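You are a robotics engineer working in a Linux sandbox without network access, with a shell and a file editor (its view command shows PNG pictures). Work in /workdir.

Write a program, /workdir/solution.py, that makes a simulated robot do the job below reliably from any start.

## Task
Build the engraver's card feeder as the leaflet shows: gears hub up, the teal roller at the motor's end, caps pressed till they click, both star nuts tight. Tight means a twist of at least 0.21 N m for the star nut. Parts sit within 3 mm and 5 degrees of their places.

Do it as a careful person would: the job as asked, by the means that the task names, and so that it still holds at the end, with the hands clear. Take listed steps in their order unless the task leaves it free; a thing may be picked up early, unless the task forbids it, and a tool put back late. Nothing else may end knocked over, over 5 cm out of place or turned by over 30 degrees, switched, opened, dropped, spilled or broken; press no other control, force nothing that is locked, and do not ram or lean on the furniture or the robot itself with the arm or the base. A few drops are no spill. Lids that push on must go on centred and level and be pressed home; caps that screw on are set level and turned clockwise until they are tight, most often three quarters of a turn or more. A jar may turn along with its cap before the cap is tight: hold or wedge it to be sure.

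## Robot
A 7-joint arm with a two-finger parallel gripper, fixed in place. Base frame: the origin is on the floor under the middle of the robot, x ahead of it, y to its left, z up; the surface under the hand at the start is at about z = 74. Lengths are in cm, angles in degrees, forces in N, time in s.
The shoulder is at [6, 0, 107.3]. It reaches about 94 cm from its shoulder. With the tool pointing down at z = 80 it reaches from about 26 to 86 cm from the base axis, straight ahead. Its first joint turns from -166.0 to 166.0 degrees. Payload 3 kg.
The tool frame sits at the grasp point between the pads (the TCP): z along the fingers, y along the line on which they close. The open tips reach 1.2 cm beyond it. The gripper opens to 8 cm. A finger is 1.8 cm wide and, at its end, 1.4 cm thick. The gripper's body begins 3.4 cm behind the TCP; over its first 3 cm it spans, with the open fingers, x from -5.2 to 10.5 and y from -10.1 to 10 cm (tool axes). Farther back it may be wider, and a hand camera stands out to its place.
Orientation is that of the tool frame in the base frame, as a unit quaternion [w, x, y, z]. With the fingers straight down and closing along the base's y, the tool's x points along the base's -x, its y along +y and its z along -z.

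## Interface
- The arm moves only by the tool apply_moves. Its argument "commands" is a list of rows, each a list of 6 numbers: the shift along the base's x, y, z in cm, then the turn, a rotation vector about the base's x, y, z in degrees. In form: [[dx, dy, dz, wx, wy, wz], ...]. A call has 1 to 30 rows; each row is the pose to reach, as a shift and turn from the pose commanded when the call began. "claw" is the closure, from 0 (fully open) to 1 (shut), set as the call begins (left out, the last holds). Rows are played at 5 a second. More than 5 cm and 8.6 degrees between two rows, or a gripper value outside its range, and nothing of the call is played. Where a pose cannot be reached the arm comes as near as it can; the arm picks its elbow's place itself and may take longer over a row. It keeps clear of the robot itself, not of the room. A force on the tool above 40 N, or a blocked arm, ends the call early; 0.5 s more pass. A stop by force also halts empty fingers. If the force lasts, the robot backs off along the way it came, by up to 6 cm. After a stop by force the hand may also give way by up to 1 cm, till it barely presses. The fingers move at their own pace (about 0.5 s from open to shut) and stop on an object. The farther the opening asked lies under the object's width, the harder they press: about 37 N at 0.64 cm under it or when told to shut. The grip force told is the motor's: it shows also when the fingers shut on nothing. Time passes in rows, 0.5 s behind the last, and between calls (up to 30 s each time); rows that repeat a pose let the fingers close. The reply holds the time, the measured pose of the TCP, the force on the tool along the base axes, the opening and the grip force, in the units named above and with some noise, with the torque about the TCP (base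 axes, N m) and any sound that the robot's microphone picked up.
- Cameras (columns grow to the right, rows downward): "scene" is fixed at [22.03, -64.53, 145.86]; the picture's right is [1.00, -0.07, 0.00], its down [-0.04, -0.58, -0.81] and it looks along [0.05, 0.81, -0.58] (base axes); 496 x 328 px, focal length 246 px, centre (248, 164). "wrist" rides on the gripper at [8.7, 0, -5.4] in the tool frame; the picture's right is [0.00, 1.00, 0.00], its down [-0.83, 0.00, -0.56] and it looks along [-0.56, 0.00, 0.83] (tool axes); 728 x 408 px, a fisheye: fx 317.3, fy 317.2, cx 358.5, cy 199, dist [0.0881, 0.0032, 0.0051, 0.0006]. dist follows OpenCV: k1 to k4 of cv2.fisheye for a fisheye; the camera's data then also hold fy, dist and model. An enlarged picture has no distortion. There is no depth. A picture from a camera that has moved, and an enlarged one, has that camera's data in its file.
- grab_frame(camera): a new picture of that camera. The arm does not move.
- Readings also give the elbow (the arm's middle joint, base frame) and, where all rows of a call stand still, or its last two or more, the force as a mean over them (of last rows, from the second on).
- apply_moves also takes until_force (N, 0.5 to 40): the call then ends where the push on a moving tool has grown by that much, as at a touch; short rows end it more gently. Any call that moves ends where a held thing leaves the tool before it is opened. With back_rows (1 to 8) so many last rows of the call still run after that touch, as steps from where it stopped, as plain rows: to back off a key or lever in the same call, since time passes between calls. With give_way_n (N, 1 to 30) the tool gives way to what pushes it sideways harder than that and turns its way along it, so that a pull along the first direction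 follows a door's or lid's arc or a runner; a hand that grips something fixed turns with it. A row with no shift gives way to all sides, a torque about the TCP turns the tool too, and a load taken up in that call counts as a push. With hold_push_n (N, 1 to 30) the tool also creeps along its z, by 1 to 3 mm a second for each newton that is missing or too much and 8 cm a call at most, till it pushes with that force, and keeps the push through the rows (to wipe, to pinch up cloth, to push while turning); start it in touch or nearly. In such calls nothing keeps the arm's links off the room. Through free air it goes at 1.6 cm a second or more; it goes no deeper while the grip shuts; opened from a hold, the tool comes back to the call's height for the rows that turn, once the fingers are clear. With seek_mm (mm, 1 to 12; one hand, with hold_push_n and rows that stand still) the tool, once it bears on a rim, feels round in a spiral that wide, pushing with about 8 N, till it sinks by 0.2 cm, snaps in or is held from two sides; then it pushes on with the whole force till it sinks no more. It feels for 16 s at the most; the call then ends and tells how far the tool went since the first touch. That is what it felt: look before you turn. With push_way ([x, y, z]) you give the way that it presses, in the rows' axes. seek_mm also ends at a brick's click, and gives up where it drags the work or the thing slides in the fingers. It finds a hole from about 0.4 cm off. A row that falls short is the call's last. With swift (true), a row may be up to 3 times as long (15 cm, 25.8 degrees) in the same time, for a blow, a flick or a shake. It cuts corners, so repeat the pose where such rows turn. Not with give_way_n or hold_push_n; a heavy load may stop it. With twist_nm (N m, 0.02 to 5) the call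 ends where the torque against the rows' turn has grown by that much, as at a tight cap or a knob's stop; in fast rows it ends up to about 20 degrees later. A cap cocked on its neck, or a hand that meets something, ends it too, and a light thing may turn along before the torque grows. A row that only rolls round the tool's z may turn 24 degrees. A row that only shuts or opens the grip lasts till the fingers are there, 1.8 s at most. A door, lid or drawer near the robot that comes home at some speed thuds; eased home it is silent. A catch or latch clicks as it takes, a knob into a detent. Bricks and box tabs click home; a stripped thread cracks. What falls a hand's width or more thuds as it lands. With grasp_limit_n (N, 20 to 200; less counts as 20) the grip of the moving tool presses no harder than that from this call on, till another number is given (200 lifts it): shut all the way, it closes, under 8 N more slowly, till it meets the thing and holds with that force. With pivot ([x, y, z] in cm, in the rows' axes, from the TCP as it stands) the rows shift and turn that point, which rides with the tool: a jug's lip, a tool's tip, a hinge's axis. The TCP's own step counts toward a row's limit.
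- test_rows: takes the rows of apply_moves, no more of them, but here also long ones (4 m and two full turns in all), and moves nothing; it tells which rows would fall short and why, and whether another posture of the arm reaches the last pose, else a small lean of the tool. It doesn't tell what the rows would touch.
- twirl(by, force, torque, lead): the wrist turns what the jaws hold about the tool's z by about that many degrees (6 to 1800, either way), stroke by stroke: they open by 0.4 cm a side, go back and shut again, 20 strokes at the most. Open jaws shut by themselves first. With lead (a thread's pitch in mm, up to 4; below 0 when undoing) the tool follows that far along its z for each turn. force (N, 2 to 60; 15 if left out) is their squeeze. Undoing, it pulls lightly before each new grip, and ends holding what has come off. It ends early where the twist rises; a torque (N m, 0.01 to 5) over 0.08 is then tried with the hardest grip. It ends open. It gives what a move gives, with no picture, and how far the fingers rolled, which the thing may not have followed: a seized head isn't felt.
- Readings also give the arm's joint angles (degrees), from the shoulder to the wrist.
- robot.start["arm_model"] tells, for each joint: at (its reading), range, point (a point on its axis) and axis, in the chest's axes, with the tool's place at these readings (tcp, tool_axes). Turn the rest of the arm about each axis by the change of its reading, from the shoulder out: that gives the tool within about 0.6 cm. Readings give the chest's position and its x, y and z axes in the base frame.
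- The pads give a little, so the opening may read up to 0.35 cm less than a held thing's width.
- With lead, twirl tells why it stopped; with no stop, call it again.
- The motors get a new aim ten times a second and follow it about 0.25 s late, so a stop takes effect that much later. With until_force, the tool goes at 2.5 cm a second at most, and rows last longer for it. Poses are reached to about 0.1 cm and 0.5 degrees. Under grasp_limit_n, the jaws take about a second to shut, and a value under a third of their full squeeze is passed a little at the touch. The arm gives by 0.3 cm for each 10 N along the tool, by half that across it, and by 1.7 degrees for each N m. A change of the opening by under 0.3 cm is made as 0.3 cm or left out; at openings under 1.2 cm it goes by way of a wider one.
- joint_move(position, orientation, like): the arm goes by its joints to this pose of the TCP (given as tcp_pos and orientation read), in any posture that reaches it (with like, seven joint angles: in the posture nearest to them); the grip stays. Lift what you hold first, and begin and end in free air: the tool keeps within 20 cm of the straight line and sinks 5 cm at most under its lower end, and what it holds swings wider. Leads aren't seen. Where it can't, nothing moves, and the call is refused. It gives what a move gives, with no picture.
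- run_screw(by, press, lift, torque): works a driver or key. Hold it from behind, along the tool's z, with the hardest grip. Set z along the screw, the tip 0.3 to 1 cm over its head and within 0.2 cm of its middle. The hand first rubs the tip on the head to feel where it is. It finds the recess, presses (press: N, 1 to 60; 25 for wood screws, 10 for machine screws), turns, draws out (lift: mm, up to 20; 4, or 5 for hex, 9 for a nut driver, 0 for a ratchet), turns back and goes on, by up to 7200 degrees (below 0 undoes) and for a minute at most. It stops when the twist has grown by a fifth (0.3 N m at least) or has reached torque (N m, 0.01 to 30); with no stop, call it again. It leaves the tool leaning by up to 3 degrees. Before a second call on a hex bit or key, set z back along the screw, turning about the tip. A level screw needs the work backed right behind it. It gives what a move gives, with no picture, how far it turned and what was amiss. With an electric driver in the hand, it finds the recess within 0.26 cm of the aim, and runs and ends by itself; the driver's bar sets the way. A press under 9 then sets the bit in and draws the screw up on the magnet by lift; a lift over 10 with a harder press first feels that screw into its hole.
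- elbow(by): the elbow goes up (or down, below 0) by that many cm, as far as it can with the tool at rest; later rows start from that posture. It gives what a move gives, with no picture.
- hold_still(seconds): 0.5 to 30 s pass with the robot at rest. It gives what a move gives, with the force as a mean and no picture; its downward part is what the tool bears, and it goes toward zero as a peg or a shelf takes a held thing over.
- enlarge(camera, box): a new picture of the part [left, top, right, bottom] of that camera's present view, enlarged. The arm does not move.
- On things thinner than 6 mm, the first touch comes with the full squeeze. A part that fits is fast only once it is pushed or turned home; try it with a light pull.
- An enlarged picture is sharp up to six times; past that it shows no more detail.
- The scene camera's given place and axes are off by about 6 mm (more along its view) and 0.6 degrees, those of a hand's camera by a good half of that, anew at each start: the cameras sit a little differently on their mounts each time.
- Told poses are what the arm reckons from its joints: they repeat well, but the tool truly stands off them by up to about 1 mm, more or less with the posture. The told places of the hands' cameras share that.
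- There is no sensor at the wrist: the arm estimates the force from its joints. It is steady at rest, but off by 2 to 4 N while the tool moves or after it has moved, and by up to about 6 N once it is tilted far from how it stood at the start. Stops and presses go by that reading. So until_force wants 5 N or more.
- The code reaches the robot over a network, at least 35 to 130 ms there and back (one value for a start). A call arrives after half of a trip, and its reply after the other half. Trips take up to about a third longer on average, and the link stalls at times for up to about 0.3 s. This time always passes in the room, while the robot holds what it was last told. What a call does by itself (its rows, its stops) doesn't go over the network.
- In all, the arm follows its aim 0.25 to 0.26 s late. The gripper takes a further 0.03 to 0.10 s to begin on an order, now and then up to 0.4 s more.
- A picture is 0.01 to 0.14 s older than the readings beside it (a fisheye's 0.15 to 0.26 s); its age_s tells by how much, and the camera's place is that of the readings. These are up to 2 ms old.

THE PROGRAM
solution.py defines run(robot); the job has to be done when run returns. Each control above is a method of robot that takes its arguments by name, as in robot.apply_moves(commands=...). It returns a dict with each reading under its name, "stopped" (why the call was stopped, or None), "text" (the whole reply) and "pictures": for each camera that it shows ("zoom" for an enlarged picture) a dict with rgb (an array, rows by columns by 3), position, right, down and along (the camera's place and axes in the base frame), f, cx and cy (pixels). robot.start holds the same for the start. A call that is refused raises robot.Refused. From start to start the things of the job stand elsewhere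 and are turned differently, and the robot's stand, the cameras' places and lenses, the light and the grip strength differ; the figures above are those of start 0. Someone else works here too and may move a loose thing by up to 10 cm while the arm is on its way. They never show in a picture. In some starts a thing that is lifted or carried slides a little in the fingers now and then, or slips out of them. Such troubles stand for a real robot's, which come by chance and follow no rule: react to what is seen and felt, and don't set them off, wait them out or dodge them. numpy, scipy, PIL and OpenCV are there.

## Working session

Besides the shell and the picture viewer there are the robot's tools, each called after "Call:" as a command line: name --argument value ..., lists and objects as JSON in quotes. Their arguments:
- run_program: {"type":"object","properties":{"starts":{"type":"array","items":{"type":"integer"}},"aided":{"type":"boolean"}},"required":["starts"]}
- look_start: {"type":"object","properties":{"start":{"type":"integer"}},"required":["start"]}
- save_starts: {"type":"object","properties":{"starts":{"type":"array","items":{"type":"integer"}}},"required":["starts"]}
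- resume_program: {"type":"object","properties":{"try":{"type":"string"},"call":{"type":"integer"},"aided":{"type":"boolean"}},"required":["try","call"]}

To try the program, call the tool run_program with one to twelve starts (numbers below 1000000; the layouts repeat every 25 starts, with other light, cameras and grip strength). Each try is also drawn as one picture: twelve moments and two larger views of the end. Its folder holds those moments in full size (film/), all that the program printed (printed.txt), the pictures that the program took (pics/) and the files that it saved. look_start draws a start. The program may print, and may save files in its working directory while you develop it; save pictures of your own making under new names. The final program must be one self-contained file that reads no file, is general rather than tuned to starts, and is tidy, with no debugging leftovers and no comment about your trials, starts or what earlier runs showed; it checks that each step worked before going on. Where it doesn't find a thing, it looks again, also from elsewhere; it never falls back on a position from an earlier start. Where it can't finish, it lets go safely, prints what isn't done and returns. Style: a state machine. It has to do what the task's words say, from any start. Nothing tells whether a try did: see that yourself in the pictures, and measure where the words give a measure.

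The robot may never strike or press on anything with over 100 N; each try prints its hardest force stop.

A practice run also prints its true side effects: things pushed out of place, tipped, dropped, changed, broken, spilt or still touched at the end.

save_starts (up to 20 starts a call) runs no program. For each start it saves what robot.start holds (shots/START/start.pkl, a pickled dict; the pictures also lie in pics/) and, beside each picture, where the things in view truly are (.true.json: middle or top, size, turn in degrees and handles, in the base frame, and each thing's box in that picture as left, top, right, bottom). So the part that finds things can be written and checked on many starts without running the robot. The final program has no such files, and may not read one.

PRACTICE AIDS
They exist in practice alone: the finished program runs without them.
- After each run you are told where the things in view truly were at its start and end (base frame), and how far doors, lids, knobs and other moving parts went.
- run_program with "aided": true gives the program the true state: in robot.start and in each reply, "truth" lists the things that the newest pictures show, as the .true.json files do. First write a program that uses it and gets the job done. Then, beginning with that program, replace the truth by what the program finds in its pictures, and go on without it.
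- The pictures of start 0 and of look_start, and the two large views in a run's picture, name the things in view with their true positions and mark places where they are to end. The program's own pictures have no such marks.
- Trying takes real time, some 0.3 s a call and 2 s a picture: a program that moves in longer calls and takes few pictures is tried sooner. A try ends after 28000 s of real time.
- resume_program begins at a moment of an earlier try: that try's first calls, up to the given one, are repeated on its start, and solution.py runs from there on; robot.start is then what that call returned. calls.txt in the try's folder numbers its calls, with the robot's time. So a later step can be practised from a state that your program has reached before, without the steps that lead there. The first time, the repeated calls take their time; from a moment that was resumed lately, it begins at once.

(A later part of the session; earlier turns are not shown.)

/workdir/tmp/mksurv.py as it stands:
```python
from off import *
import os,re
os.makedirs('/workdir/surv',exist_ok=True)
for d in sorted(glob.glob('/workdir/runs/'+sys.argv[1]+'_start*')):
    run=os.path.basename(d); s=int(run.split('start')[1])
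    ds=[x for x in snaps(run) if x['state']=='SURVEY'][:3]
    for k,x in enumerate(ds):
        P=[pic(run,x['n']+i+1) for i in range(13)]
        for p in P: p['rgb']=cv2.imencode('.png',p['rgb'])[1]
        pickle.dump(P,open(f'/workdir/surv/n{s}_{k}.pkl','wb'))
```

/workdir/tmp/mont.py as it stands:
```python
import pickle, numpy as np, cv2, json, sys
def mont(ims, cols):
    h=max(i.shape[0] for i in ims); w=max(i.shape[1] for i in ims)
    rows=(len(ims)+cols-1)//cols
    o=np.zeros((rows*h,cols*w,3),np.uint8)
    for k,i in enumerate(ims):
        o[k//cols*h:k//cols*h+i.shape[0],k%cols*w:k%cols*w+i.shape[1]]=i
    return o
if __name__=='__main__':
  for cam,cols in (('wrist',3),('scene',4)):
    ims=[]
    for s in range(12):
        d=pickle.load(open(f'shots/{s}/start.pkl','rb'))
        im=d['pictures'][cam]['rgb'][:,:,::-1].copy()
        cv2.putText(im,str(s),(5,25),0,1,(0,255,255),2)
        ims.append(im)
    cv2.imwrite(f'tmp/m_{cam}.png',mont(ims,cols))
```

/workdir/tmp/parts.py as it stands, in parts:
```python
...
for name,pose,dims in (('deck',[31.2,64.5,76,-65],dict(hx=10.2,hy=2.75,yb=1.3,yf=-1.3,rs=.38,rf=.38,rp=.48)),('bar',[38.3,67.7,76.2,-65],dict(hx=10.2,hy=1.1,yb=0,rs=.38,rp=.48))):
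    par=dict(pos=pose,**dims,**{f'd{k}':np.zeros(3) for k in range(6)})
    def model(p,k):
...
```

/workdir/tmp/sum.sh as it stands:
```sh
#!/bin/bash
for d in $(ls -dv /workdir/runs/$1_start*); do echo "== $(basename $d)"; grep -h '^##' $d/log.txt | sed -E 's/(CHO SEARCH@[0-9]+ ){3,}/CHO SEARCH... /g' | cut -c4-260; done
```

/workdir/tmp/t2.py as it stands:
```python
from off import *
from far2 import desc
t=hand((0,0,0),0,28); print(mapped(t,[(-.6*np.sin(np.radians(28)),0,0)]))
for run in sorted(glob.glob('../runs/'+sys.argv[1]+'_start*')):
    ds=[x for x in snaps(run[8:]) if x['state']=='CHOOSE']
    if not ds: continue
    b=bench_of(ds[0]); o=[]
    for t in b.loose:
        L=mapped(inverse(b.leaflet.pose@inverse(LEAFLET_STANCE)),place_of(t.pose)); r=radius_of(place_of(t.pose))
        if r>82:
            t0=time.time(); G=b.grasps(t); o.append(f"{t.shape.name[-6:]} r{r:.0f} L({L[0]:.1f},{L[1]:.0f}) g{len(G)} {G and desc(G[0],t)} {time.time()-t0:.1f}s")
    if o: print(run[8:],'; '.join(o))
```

Call:
run_program --starts '[31,52,57,34,49,46,42,39,48,47]'

```text
start 31: the program ran to its end; ended at 49 s after 40 calls; force stops 0; side effects: none; picture: runs/026_start31/film.png
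truly, at the start (base frame, cm): feeder chassis middle [36.4, 33.9, 78.1], turned 179.0 degrees; feeder deck middle [25.8, 63.7, 75.7], turned -41.0 degrees; bearing bar middle [30.9, 69.6, 75.8], turned -41.0 degrees; drive gear middle [24.0, 44.2, 74.6], turned -142.0 degrees; drive roller middle [58.6, 18.5, 75.1], turned 74.0 degrees; cleaning roller middle [64.0, 28.0, 75.1], turned 19.0 degrees; drive gear middle [21.5, 55.7, 74.6], turned -42.0 degrees; drive roller middle [58.1, 29.1, 75.1], turned -34.0 degrees; pinch roller middle [66.6, 35.5, 75.1], turned 40.0 degrees; drive gear middle [12.5, 73.0, 74.6], turned -67.0 degrees; drive roller middle [49.8, 21.3, 75.1], turned -86.0 degrees; pinch roller middle [53.8, 24.7, 75.1], turned -38.0 degrees; idler gear middle [15.2, 44.5, 74.6], turned 117.0 degrees; spacer sleeve middle [56.1, 42.5, 75.2], turned -161.0 degrees; idler gear middle [14.8, 59.0, 74.6], turned -17.0 degrees; spacer sleeve middle [73.3, 14.0, 75.2], turned -5.0 degrees
truly, at the end (base frame, cm): feeder chassis middle [36.4, 33.9, 78.1], turned 179.0 degrees; feeder deck middle [25.8, 63.7, 75.7], turned -41.0 degrees; bearing bar middle [30.9, 69.6, 75.8], turned -41.0 degrees; drive gear middle [24.0, 44.2, 74.6], turned -142.0 degrees; drive roller middle [58.6, 18.5, 75.1], turned 74.0 degrees; cleaning roller middle [64.0, 28.0, 75.1], turned 19.0 degrees; drive gear middle [21.5, 55.7, 74.6], turned -42.0 degrees; drive roller middle [58.1, 29.1, 75.1], turned -34.0 degrees; pinch roller middle [66.6, 35.5, 75.1], turned 40.0 degrees; drive gear middle [12.5, 73.0, 74.6], turned -67.0 degrees; drive roller middle [49.8, 21.3, 75.1], turned -86.0 degrees; pinch roller middle [53.8, 24.7, 75.1], turned -38.0 degrees; idler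 gear middle [15.2, 44.5, 74.6], turned 117.0 degrees; spacer sleeve middle [56.1, 42.5, 75.2], turned -161.0 degrees; idler gear middle [14.8, 59.0, 74.6], turned -17.0 degrees; spacer sleeve middle [73.3, 14.0, 75.2], turned -5.0 degrees

start 52: the program ran to its end; ended at 49 s after 39 calls; force stops 0; side effects: none; picture: runs/026_start52/film.png
truly, at the start (base frame, cm): feeder chassis middle [50.0, 26.4, 78.1], turned 16.0 degrees; feeder deck middle [44.2, 51.5, 75.7], turned -53.0 degrees; bearing bar middle [50.5, 56.2, 75.8], turned -53.0 degrees; drive gear middle [33.8, 33.8, 74.6], turned 54.0 degrees; drive roller middle [60.1, -1.0, 75.1], turned -147.0 degrees; cleaning roller middle [64.0, 2.1, 75.1], turned -105.0 degrees; drive gear middle [40.9, 38.3, 74.6], turned -45.0 degrees; drive roller middle [76.4, 13.7, 75.1], turned -103.0 degrees; pinch roller middle [79.1, -6.3, 75.1], turned 51.0 degrees; drive gear middle [36.5, 63.4, 74.6], turned 153.0 degrees; drive roller middle [62.0, -8.3, 75.1], turned -165.0 degrees; pinch roller middle [54.6, 13.1, 75.1], turned -77.0 degrees; idler gear middle [25.4, 37.9, 74.6], turned 124.0 degrees; spacer sleeve middle [67.6, -6.2, 75.2], turned -116.0 degrees; idler gear middle [26.0, 47.6, 74.6], turned 118.0 degrees; spacer sleeve middle [69.4, -18.5, 75.2], turned 61.0 degrees
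truly, at the end (base frame, cm): feeder chassis middle [50.0, 26.4, 78.1], turned 16.0 degrees; feeder deck middle [44.2, 51.5, 75.7], turned -53.0 degrees; bearing bar middle [50.5, 56.2, 75.8], turned -53.0 degrees; drive gear middle [33.8, 33.8, 74.6], turned 54.0 degrees; drive roller middle [60.1, -1.0, 75.1], turned -147.0 degrees; cleaning roller middle [64.0, 2.1, 75.1], turned -105.0 degrees; drive gear middle [40.9, 38.3, 74.6], turned -45.0 degrees; drive roller middle [76.4, 13.7, 75.1], turned -103.0 degrees; pinch roller middle [79.1, -6.3, 75.1], turned 51.0 degrees; drive gear middle [36.5, 63.4, 74.6], turned 153.0 degrees; drive roller middle [62.0, -8.3, 75.1], turned -165.0 degrees; pinch roller middle [54.6, 13.1, 75.1], turned -77.0 degrees; idler gear middle [25.4, 37.9, 74.6], turned 124.0 degrees; spacer sleeve middle [67.6, -6.2, 75.2], turned -116.0 degrees; idler gear middle [26.0, 47.6, 74.6], turned 118.0 degrees; spacer sleeve middle [69.4, -18.5, 75.2], turned 61.0 degrees

start 57: the program ran to its end; ended at 47 s after 40 calls; force stops 0; side effects: none; picture: runs/026_start57/film.png
truly, at the start (base frame, cm): feeder chassis middle [53.8, 26.2, 78.1], turned 50.0 degrees; feeder deck middle [41.3, 51.2, 75.7], turned -59.0 degrees; bearing bar middle [47.9, 55.3, 75.8], turned -59.0 degrees; drive gear middle [47.9, 38.8, 74.6], turned 164.0 degrees; drive roller middle [43.3, 13.8, 75.1], turned -145.0 degrees; cleaning roller middle [60.7, 4.8, 75.1], turned -67.0 degrees; drive gear middle [31.0, 31.1, 74.6], turned -134.0 degrees; drive roller middle [43.3, 5.0, 75.1], turned -91.0 degrees; pinch roller middle [63.3, -3.5, 75.1], turned -26.0 degrees; drive gear middle [21.3, 57.6, 74.6], turned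 -5.0 degrees; drive roller middle [55.4, -0.4, 75.1], turned 77.0 degrees; pinch roller middle [59.1, 11.8, 75.1], turned -180.0 degrees; idler gear middle [37.6, 33.5, 74.6], turned 160.0 degrees; spacer sleeve middle [49.2, 6.8, 75.2], turned -31.0 degrees; idler gear middle [19.1, 43.9, 74.6], turned -122.0 degrees; spacer sleeve middle [36.4, 17.7, 75.2], turned 42.0 degrees
truly, at the end (base frame, cm): feeder chassis middle [53.8, 26.2, 78.1], turned 50.0 degrees; feeder deck middle [41.3, 51.2, 75.7], turned -59.0 degrees; bearing bar middle [47.9, 55.3, 75.8], turned -59.0 degrees; drive gear middle [47.9, 38.8, 74.6], turned 164.0 degrees; drive roller middle [43.3, 13.8, 75.1], turned -145.0 degrees; cleaning roller middle [60.7, 4.8, 75.1], turned -67.0 degrees; drive gear middle [31.0, 31.1, 74.6], turned -134.0 degrees; drive roller middle [43.3, 5.0, 75.1], turned -91.0 degrees; pinch roller middle [63.3, -3.5, 75.1], turned -26.0 degrees; drive gear middle [21.3, 57.6, 74.6], turned -5.0 degrees; drive roller middle [55.4, -0.4, 75.1], turned 77.0 degrees; pinch roller middle [59.1, 11.8, 75.1], turned -180.0 degrees; idler gear middle [37.6, 33.5, 74.6], turned 160.0 degrees; spacer sleeve middle [49.2, 6.8, 75.2], turned -31.0 degrees; idler gear middle [19.1, 43.9, 74.6], turned -122.0 degrees; spacer sleeve middle [36.4, 17.7, 75.2], turned 42.0 degrees

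start 34: the program ran to its end; ended at 47 s after 40 calls; force stops 0; side effects: none; picture: runs/026_start34/film.png
truly, at the start (base frame, cm): feeder chassis middle [62.1, 4.4, 78.1], turned -178.0 degrees; feeder deck middle [56.3, 42.8, 75.7], turned -87.0 degrees; bearing bar middle [64.0, 43.3, 75.8], turned -87.0 degrees; drive gear middle [56.3, 15.4, 74.6], turned 91.0 degrees; drive roller middle [39.8, 4.0, 75.1], turned -162.0 degrees; cleaning roller middle [66.2, -5.5, 75.1], turned -177.0 degrees; drive gear middle [44.9, 20.8, 74.6], turned 160.0 degrees; drive roller middle [48.0, -6.3, 75.1], turned -35.0 degrees; pinch roller middle [42.4, -10.6, 75.1], turned 153.0 degrees; drive gear middle [46.9, 37.4, 74.6], turned -132.0 degrees; drive roller middle [49.8, -13.1, 75.1], turned -20.0 degrees; pinch roller middle [44.8, -0.2, 75.1], turned -91.0 degrees; idler gear middle [38.7, 24.4, 74.6], turned 13.0 degrees; spacer sleeve middle [52.2, -23.6, 75.2], turned 157.0 degrees; idler gear middle [36.9, 31.4, 74.6], turned 123.0 degrees; spacer sleeve middle [43.6, 11.6, 75.2], turned -141.0 degrees
truly, at the end (base frame, cm): feeder chassis middle [62.1, 4.4, 78.1], turned -178.0 degrees; feeder deck middle [56.3, 42.8, 75.7], turned -87.0 degrees; bearing bar middle [64.0, 43.3, 75.8], turned -87.0 degrees; drive gear middle [56.3, 15.4, 74.6], turned 91.0 degrees; drive roller middle [39.8, 4.0, 75.1], turned -162.0 degrees; cleaning roller middle [66.2, -5.5, 75.1], turned -177.0 degrees; drive gear middle [44.9, 20.8, 74.6], turned 160.0 degrees; drive roller middle [48.0, -6.3, 75.1], turned -35.0 degrees; pinch roller middle [42.4, -10.6, 75.1], turned 153.0 degrees; drive gear middle [46.9, 37.4, 74.6], turned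 -132.0 degrees; drive roller middle [49.8, -13.1, 75.1], turned -20.0 degrees; pinch roller middle [44.8, -0.2, 75.1], turned -91.0 degrees; idler gear middle [38.7, 24.4, 74.6], turned 13.0 degrees; spacer sleeve middle [52.2, -23.6, 75.2], turned 157.0 degrees; idler gear middle [36.9, 31.4, 74.6], turned 123.0 degrees; spacer sleeve middle [43.6, 11.6, 75.2], turned -141.0 degrees

start 49: the program ran to its end; ended at 48 s after 39 calls; force stops 0; side effects: none; picture: runs/026_start49/film.png
truly, at the start (base frame, cm): feeder chassis middle [52.8, 43.1, 78.1], turned -177.0 degrees; feeder deck middle [35.1, 67.4, 75.7], turned -51.0 degrees; bearing bar middle [41.1, 72.3, 75.8], turned -51.0 degrees; drive gear middle [37.2, 34.9, 74.6], turned -74.0 degrees; drive roller middle [41.6, 24.5, 75.1], turned 21.0 degrees; cleaning roller middle [52.7, 23.0, 75.1], turned -32.0 degrees; drive gear middle [28.9, 50.3, 74.6], turned -69.0 degrees; drive roller middle [62.8, 12.8, 75.1], turned 130.0 degrees; pinch roller middle [66.4, 23.3, 75.1], turned 102.0 degrees; drive gear middle [22.6, 56.2, 74.6], turned -43.0 degrees; drive roller middle [61.3, 1.8, 75.1], turned -165.0 degrees; pinch roller middle [62.3, 20.9, 75.1], turned 105.0 degrees; idler gear middle [34.4, 51.9, 74.6], turned -102.0 degrees; spacer sleeve middle [53.7, 17.2, 75.2], turned -176.0 degrees; idler gear middle [19.4, 68.1, 74.6], turned -133.0 degrees; spacer sleeve middle [84.0, 22.3, 75.2], turned -133.0 degrees
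truly, at the end (base frame, cm): feeder chassis middle [52.8, 43.1, 78.1], turned -177.0 degrees; feeder deck middle [35.1, 67.4, 75.7], turned -51.0 degrees; bearing bar middle [41.1, 72.3, 75.8], turned -51.0 degrees; drive gear middle [37.2, 34.9, 74.6], turned -74.0 degrees; drive roller middle [41.6, 24.5, 75.1], turned 21.0 degrees; cleaning roller middle [52.7, 23.0, 75.1], turned -32.0 degrees; drive gear middle [28.9, 50.3, 74.6], turned -69.0 degrees; drive roller middle [62.8, 12.8, 75.1], turned 130.0 degrees; pinch roller middle [66.4, 23.3, 75.1], turned 102.0 degrees; drive gear middle [22.6, 56.2, 74.6], turned -43.0 degrees; drive roller middle [61.3, 1.8, 75.1], turned -165.0 degrees; pinch roller middle [62.3, 20.9, 75.1], turned 105.0 degrees; idler gear middle [34.4, 51.9, 74.6], turned -102.0 degrees; spacer sleeve middle [53.7, 17.2, 75.2], turned -176.0 degrees; idler gear middle [19.4, 68.1, 74.6], turned -133.0 degrees; spacer sleeve middle [84.0, 22.3, 75.2], turned -133.0 degrees

start 46: the program ran to its end; ended at 47 s after 40 calls; force stops 0; side effects: none; picture: runs/026_start46/film.png
truly, at the start (base frame, cm): feeder chassis middle [37.9, 33.8, 78.1], turned 168.0 degrees; feeder deck middle [21.6, 65.6, 75.7], turned -29.0 degrees; bearing bar middle [25.3, 72.4, 75.8], turned -29.0 degrees; drive gear middle [25.6, 50.1, 74.6], turned -54.0 degrees; drive roller middle [57.4, 22.0, 75.1], turned 152.0 degrees; cleaning roller middle [61.4, 36.4, 75.1], turned -21.0 degrees; drive gear middle [16.3, 46.6, 74.6], turned -55.0 degrees; drive roller middle [46.8, 18.8, 75.1], turned -39.0 degrees; pinch roller middle [52.5, 16.3, 75.1], turned 68.0 degrees; drive gear middle [13.9, 56.9, 74.6], turned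 -33.0 degrees; drive roller middle [55.4, 10.5, 75.1], turned -87.0 degrees; pinch roller middle [56.9, 29.6, 75.1], turned -62.0 degrees; idler gear middle [21.4, 43.8, 74.6], turned -5.0 degrees; spacer sleeve middle [37.4, 57.6, 75.2], turned -84.0 degrees; idler gear middle [11.5, 43.1, 74.6], turned -79.0 degrees; spacer sleeve middle [75.7, 37.7, 75.2], turned -75.0 degrees
truly, at the end (base frame, cm): feeder chassis middle [37.9, 33.8, 78.1], turned 168.0 degrees; feeder deck middle [21.6, 65.6, 75.7], turned -29.0 degrees; bearing bar middle [25.3, 72.4, 75.8], turned -29.0 degrees; drive gear middle [25.6, 50.1, 74.6], turned -54.0 degrees; drive roller middle [57.4, 22.0, 75.1], turned 152.0 degrees; cleaning roller middle [61.4, 36.4, 75.1], turned -21.0 degrees; drive gear middle [16.3, 46.6, 74.6], turned -55.0 degrees; drive roller middle [46.8, 18.8, 75.1], turned -39.0 degrees; pinch roller middle [52.5, 16.3, 75.1], turned 68.0 degrees; drive gear middle [13.9, 56.9, 74.6], turned -33.0 degrees; drive roller middle [55.4, 10.5, 75.1], turned -87.0 degrees; pinch roller middle [56.9, 29.6, 75.1], turned -62.0 degrees; idler gear middle [21.4, 43.8, 74.6], turned -5.0 degrees; spacer sleeve middle [37.4, 57.6, 75.2], turned -84.0 degrees; idler gear middle [11.5, 43.1, 74.6], turned -79.0 degrees; spacer sleeve middle [75.7, 37.7, 75.2], turned -75.0 degrees

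start 42: the program ran to its end; ended at 48 s after 40 calls; force stops 0; side effects: none; picture: runs/026_start42/film.png
truly, at the start (base frame, cm): feeder chassis middle [50.5, 24.7, 78.1], turned 128.0 degrees; feeder deck middle [40.5, 53.5, 75.7], turned -56.0 degrees; bearing bar middle [47.0, 57.9, 75.8], turned -56.0 degrees; drive gear middle [33.3, 23.2, 74.6], turned -131.0 degrees; drive roller middle [44.2, 11.5, 75.1], turned 22.0 degrees; cleaning roller middle [65.3, 2.6, 75.1], turned -79.0 degrees; drive gear middle [28.8, 30.5, 74.6], turned -29.0 degrees; drive roller middle [55.8, -1.1, 75.1], turned -28.0 degrees; pinch roller middle [77.0, 4.9, 75.1], turned -76.0 degrees; drive gear middle [30.9, 53.2, 74.6], turned 97.0 degrees; drive roller middle [63.3, -4.6, 75.1], turned 156.0 degrees; pinch roller middle [59.6, 3.2, 75.1], turned -13.0 degrees; idler gear middle [36.5, 35.1, 74.6], turned -178.0 degrees; spacer sleeve middle [83.2, 10.0, 75.2], turned 131.0 degrees; idler gear middle [24.2, 48.7, 74.6], turned 114.0 degrees; spacer sleeve middle [80.3, -5.2, 75.2], turned 42.0 degrees
truly, at the end (base frame, cm): feeder chassis middle [50.5, 24.7, 78.1], turned 128.0 degrees; feeder deck middle [40.5, 53.5, 75.7], turned -56.0 degrees; bearing bar middle [47.0, 57.9, 75.8], turned -56.0 degrees; drive gear middle [33.3, 23.2, 74.6], turned -131.0 degrees; drive roller middle [44.2, 11.5, 75.1], turned 22.0 degrees; cleaning roller middle [65.3, 2.6, 75.1], turned -79.0 degrees; drive gear middle [28.8, 30.5, 74.6], turned -29.0 degrees; drive roller middle [55.8, -1.1, 75.1], turned -28.0 degrees; pinch roller middle [77.0, 4.9, 75.1], turned -76.0 degrees; drive gear middle [30.9, 53.2, 74.6], turned 97.0 degrees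; drive roller middle [63.3, -4.6, 75.1], turned 156.0 degrees; pinch roller middle [59.6, 3.2, 75.1], turned -13.0 degrees; idler gear middle [36.5, 35.1, 74.6], turned -178.0 degrees; spacer sleeve middle [83.2, 10.0, 75.2], turned 131.0 degrees; idler gear middle [24.2, 48.7, 74.6], turned 114.0 degrees; spacer sleeve middle [80.3, -5.2, 75.2], turned 42.0 degrees

start 39: the program ran to its end; ended at 47 s after 40 calls; force stops 0; side effects: none; picture: runs/026_start39/film.png
truly, at the start (base frame, cm): feeder chassis middle [29.1, 43.3, 78.1], turned 13.0 degrees; feeder deck middle [5.2, 71.2, 75.7], turned -38.0 degrees; bearing bar middle [10.0, 77.4, 75.8], turned -38.0 degrees; drive gear middle [15.3, 53.8, 74.6], turned 14.0 degrees; drive roller middle [38.2, 23.1, 75.1], turned 38.0 degrees; cleaning roller middle [44.5, 35.6, 75.1], turned -21.0 degrees; drive gear middle [0.4, 60.1, 74.6], turned -6.0 degrees; drive roller middle [40.1, 28.2, 75.1], turned -17.0 degrees; pinch roller middle [57.3, 32.3, 75.1], turned 85.0 degrees; drive gear middle [-7.1, 61.3, 74.6], turned -136.0 degrees; drive roller middle [51.1, 27.0, 75.1], turned -116.0 degrees; pinch roller middle [45.6, 39.9, 75.1], turned 118.0 degrees; idler gear middle [9.2, 50.0, 74.6], turned 113.0 degrees; spacer sleeve middle [41.4, 54.0, 75.2], turned -170.0 degrees; idler gear middle [6.3, 55.0, 74.6], turned -34.0 degrees; spacer sleeve middle [70.3, 30.4, 75.2], turned 5.0 degrees
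truly, at the end (base frame, cm): feeder chassis middle [29.1, 43.3, 78.1], turned 13.0 degrees; feeder deck middle [5.2, 71.2, 75.7], turned -38.0 degrees; bearing bar middle [10.0, 77.4, 75.8], turned -38.0 degrees; drive gear middle [15.3, 53.8, 74.6], turned 14.0 degrees; drive roller middle [38.2, 23.1, 75.1], turned 38.0 degrees; cleaning roller middle [44.5, 35.6, 75.1], turned -21.0 degrees; drive gear middle [0.4, 60.1, 74.6], turned -6.0 degrees; drive roller middle [40.1, 28.2, 75.1], turned -17.0 degrees; pinch roller middle [57.3, 32.3, 75.1], turned 85.0 degrees; drive gear middle [-7.1, 61.3, 74.6], turned -136.0 degrees; drive roller middle [51.1, 27.0, 75.1], turned -116.0 degrees; pinch roller middle [45.6, 39.9, 75.1], turned 118.0 degrees; idler gear middle [9.2, 50.0, 74.6], turned 113.0 degrees; spacer sleeve middle [41.4, 54.0, 75.2], turned -170.0 degrees; idler gear middle [6.3, 55.0, 74.6], turned -34.0 degrees; spacer sleeve middle [70.3, 30.4, 75.2], turned 5.0 degrees

start 48: the program ran to its end; ended at 49 s after 40 calls; force stops 0; side effects: none; picture: runs/026_start48/film.png
truly, at the start (base frame, cm): feeder chassis middle [50.6, 48.2, 78.1], turned -47.0 degrees; feeder deck middle [31.4, 65.1, 75.7], turned -48.0 degrees; bearing bar middle [37.3, 70.3, 75.8], turned -48.0 degrees; drive gear middle [36.7, 44.8, 74.6], turned 24.0 degrees; drive roller middle [63.0, 28.4, 75.1], turned -134.0 degrees; cleaning roller middle [50.4, 18.9, 75.1], turned -10.0 degrees; drive gear middle [24.2, 56.5, 74.6], turned -61.0 degrees; drive roller middle [57.8, 15.8, 75.1], turned 23.0 degrees; pinch roller middle [65.3, 14.4, 75.1], turned 150.0 degrees; drive gear middle [11.6, 52.5, 74.6], turned -70.0 degrees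; drive roller middle [59.5, 7.9, 75.1], turned -152.0 degrees; pinch roller middle [58.3, 34.1, 75.1], turned 100.0 degrees; idler gear middle [30.8, 37.9, 74.6], turned -40.0 degrees; spacer sleeve middle [46.6, 31.8, 75.2], turned 5.0 degrees; idler gear middle [19.4, 46.8, 74.6], turned -148.0 degrees; spacer sleeve middle [82.0, 11.5, 75.2], turned -136.0 degrees
truly, at the end (base frame, cm): feeder chassis middle [50.6, 48.2, 78.1], turned -47.0 degrees; feeder deck middle [31.4, 65.1, 75.7], turned -48.0 degrees; bearing bar middle [37.3, 70.3, 75.8], turned -48.0 degrees; drive gear middle [36.7, 44.8, 74.6], turned 24.0 degrees; drive roller middle [63.0, 28.4, 75.1], turned -134.0 degrees; cleaning roller middle [50.4, 18.9, 75.1], turned -10.0 degrees; drive gear middle [24.2, 56.5, 74.6], turned -61.0 degrees; drive roller middle [57.8, 15.8, 75.1], turned 23.0 degrees; pinch roller middle [65.3, 14.4, 75.1], turned 150.0 degrees; drive gear middle [11.6, 52.5, 74.6], turned -70.0 degrees; drive roller middle [59.5, 7.9, 75.1], turned -152.0 degrees; pinch roller middle [58.3, 34.1, 75.1], turned 100.0 degrees; idler gear middle [30.8, 37.9, 74.6], turned -40.0 degrees; spacer sleeve middle [46.6, 31.8, 75.2], turned 5.0 degrees; idler gear middle [19.4, 46.8, 74.6], turned -148.0 degrees; spacer sleeve middle [82.0, 11.5, 75.2], turned -136.0 degrees

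start 47: the program ran to its end; ended at 46 s after 40 calls; force stops 0; side effects: none; picture: runs/026_start47/film.png
truly, at the start (base frame, cm): feeder chassis middle [35.9, 53.6, 78.1], turned -76.0 degrees; feeder deck middle [26.2, 79.4, 75.7], turned -55.0 degrees; bearing bar middle [32.6, 83.9, 75.8], turned -55.0 degrees; drive gear middle [20.7, 62.7, 74.6], turned -57.0 degrees; drive roller middle [39.4, 34.6, 75.1], turned 82.0 degrees; cleaning roller middle [46.4, 41.0, 75.1], turned -1.0 degrees; drive gear middle [18.3, 69.7, 74.6], turned -45.0 degrees; drive roller middle [49.3, 30.2, 75.1], turned -50.0 degrees; pinch roller middle [53.1, 11.1, 75.1], turned 79.0 degrees; drive gear middle [12.7, 73.9, 74.6], turned -81.0 degrees; drive roller middle [58.6, 30.3, 75.1], turned 67.0 degrees; pinch roller middle [54.1, 52.4, 75.1], turned 33.0 degrees; spacer sleeve middle [46.1, 16.5, 75.2], turned 84.0 degrees; idler gear middle [11.9, 60.1, 74.6], turned 130.0 degrees; spacer sleeve middle [41.6, 27.8, 75.2], turned -77.0 degrees; shaft cap middle [59.2, 40.5, 74.7], turned 17.0 degrees
truly, at the end (base frame, cm): feeder chassis middle [35.9, 53.6, 78.1], turned -76.0 degrees; feeder deck middle [26.2, 79.4, 75.7], turned -55.0 degrees; bearing bar middle [32.6, 83.9, 75.8], turned -55.0 degrees; drive gear middle [20.7, 62.7, 74.6], turned -57.0 degrees; drive roller middle [39.4, 34.6, 75.1], turned 82.0 degrees; cleaning roller middle [46.4, 41.0, 75.1], turned -1.0 degrees; drive gear middle [18.3, 69.7, 74.6], turned -45.0 degrees; drive roller middle [49.3, 30.2, 75.1], turned -50.0 degrees; pinch roller middle [53.1, 11.1, 75.1], turned 79.0 degrees; drive gear middle [12.7, 73.9, 74.6], turned -81.0 degrees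; drive roller middle [58.6, 30.3, 75.1], turned 67.0 degrees; pinch roller middle [54.1, 52.4, 75.1], turned 33.0 degrees; idler gear middle [20.7, 49.1, 74.6], turned 145.0 degrees; spacer sleeve middle [46.1, 16.5, 75.2], turned 84.0 degrees; idler gear middle [11.9, 60.1, 74.6], turned 130.0 degrees; spacer sleeve middle [41.6, 27.8, 75.2], turned -77.0 degrees
```

```bash
cd /workdir; tmp/sum.sh 024; cd tmp; python3 - <<'E'
s=open('mksurv.py').read().replace('range(6)','range(13)').replace("surv/{s}_{k}","surv/n{s}_{k}"); open('mksurv.py','w').write(s)
E
python3 mksurv.py 024; sed -i "s/02\[3\]_start/'+sys.argv[1]+'_start/" t2.py; python3 t2.py 024
```

```text
[[ 0.24871127  0.         -0.13224213]]ls: cannot access '/workdir/runs/024_start*': No such file or directory
```

```bash
cd /workdir && tmp/sum.sh 026 | grep -v END | paste - -; cd tmp; python3 mksurv.py 026;  python3 t2.py 026; grep -h "flat chassis" ../runs/026_start*/log.txt | awk '{print $4}' | sort -n | head -5 | xargs
```

```text
== 026_start31	survey missing {} extra {'cap': 1} leaflet 0.73 low [('cap', 0.73)]
== 026_start34	survey missing {} extra {'cap': 1} leaflet 0.8 low [('cap', 0.75)]
== 026_start39	survey missing {} extra {'cap': 2} leaflet 0.89 low [('cap', 0.81), ('cap', 0.74)]
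== 026_start42	survey missing {} extra {} leaflet 0.83 low []
== 026_start46	survey missing {} extra {'cap': 2} leaflet 0.89 low [('cap', 0.81), ('cap', 0.76)]
== 026_start47	survey missing {} extra {'cap': 3, 'spacer sleeve': 1} leaflet 0.92 low [('drive gear', 0.84), ('drive gear', 0.82), ('cap', 0.8), ('spacer sleeve', 0.8), ('cap', 0.76), ('cap', 0.74)]
== 026_start48	survey missing {} extra {'cap': 1} leaflet 0.88 low [('cap', 0.76)]
== 026_start49	survey missing {} extra {'cap': 1} leaflet 0.78 low [('cap', 0.74)]
== 026_start52	survey missing {} extra {'cap': 1} leaflet 0.8 low [('cap', 0.73)]
== 026_start57	survey missing {} extra {'cap': 2} leaflet 0.82 low [('cap', 0.76), ('cap', 0.73)]
[[ 0.24871127  0.         -0.13224213]]
026_start47 cap r84 L(9.7,-28) g8 sw-28 roll0 off-0.0 tw57 1.3s; cap r84 L(-15.5,30) g0 [] 0.9s; sleeve r98 L(23.3,-27) g0 [] 0.1s; cap r91 L(-6.0,30) g0 [] 0.1s; ng bar r88 L(-4.4,24) g1 sw-0 roll-20 off-7.9 tw50 0.6s
026_start52 cap r86 L(4.3,-27) g2 sw42 roll0 off-0.1 tw-110 0.8s
0.33 0.38 0.41 0.41 0.83
```

```bash
cd /workdir && grep -H "flat chassis" runs/026_start*/log.txt | awk '$5<0.85' | cut -c10-110; python3 - <<'E'
import cv2,glob,sys; sys.path.insert(0,'tmp')
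from mont import mont
ims=[cv2.imread(glob.glob(f'runs/026_start{s}/ov_013_leaflet.jpg')[0]) for s in (31,49,47)]
cv2.imwrite('tmp/a.png',cv2.resize(mont(ims,3),None,fx=.8,fy=.8,interpolation=cv2.INTER_AREA))
E
```

```text
start48/log.txt:   v11 flat chassis 0.41 [78.58 -43.95 75.31] yaw 44.9 lean 1.3
start48/log.txt:   v11 flat chassis 0.41 [79.45 -44.49 74.41] yaw -137.0 lean 1.9
start48/log.txt:   v9 flat chassis 0.38 [84.27 -36.56 73.75] yaw 43.3 lean 0.3
start48/log.txt:   v9 flat chassis 0.33 [82.63 -37.27 74.25] yaw -138.3 lean 1.6
start52/log.txt:   v16 flat chassis 0.83 [49.80 26.29 73.79] yaw 16.0 lean 0.4
start57/log.txt:   v16 flat chassis 0.84 [53.89 25.71 73.77] yaw 49.8 lean 0.4
```

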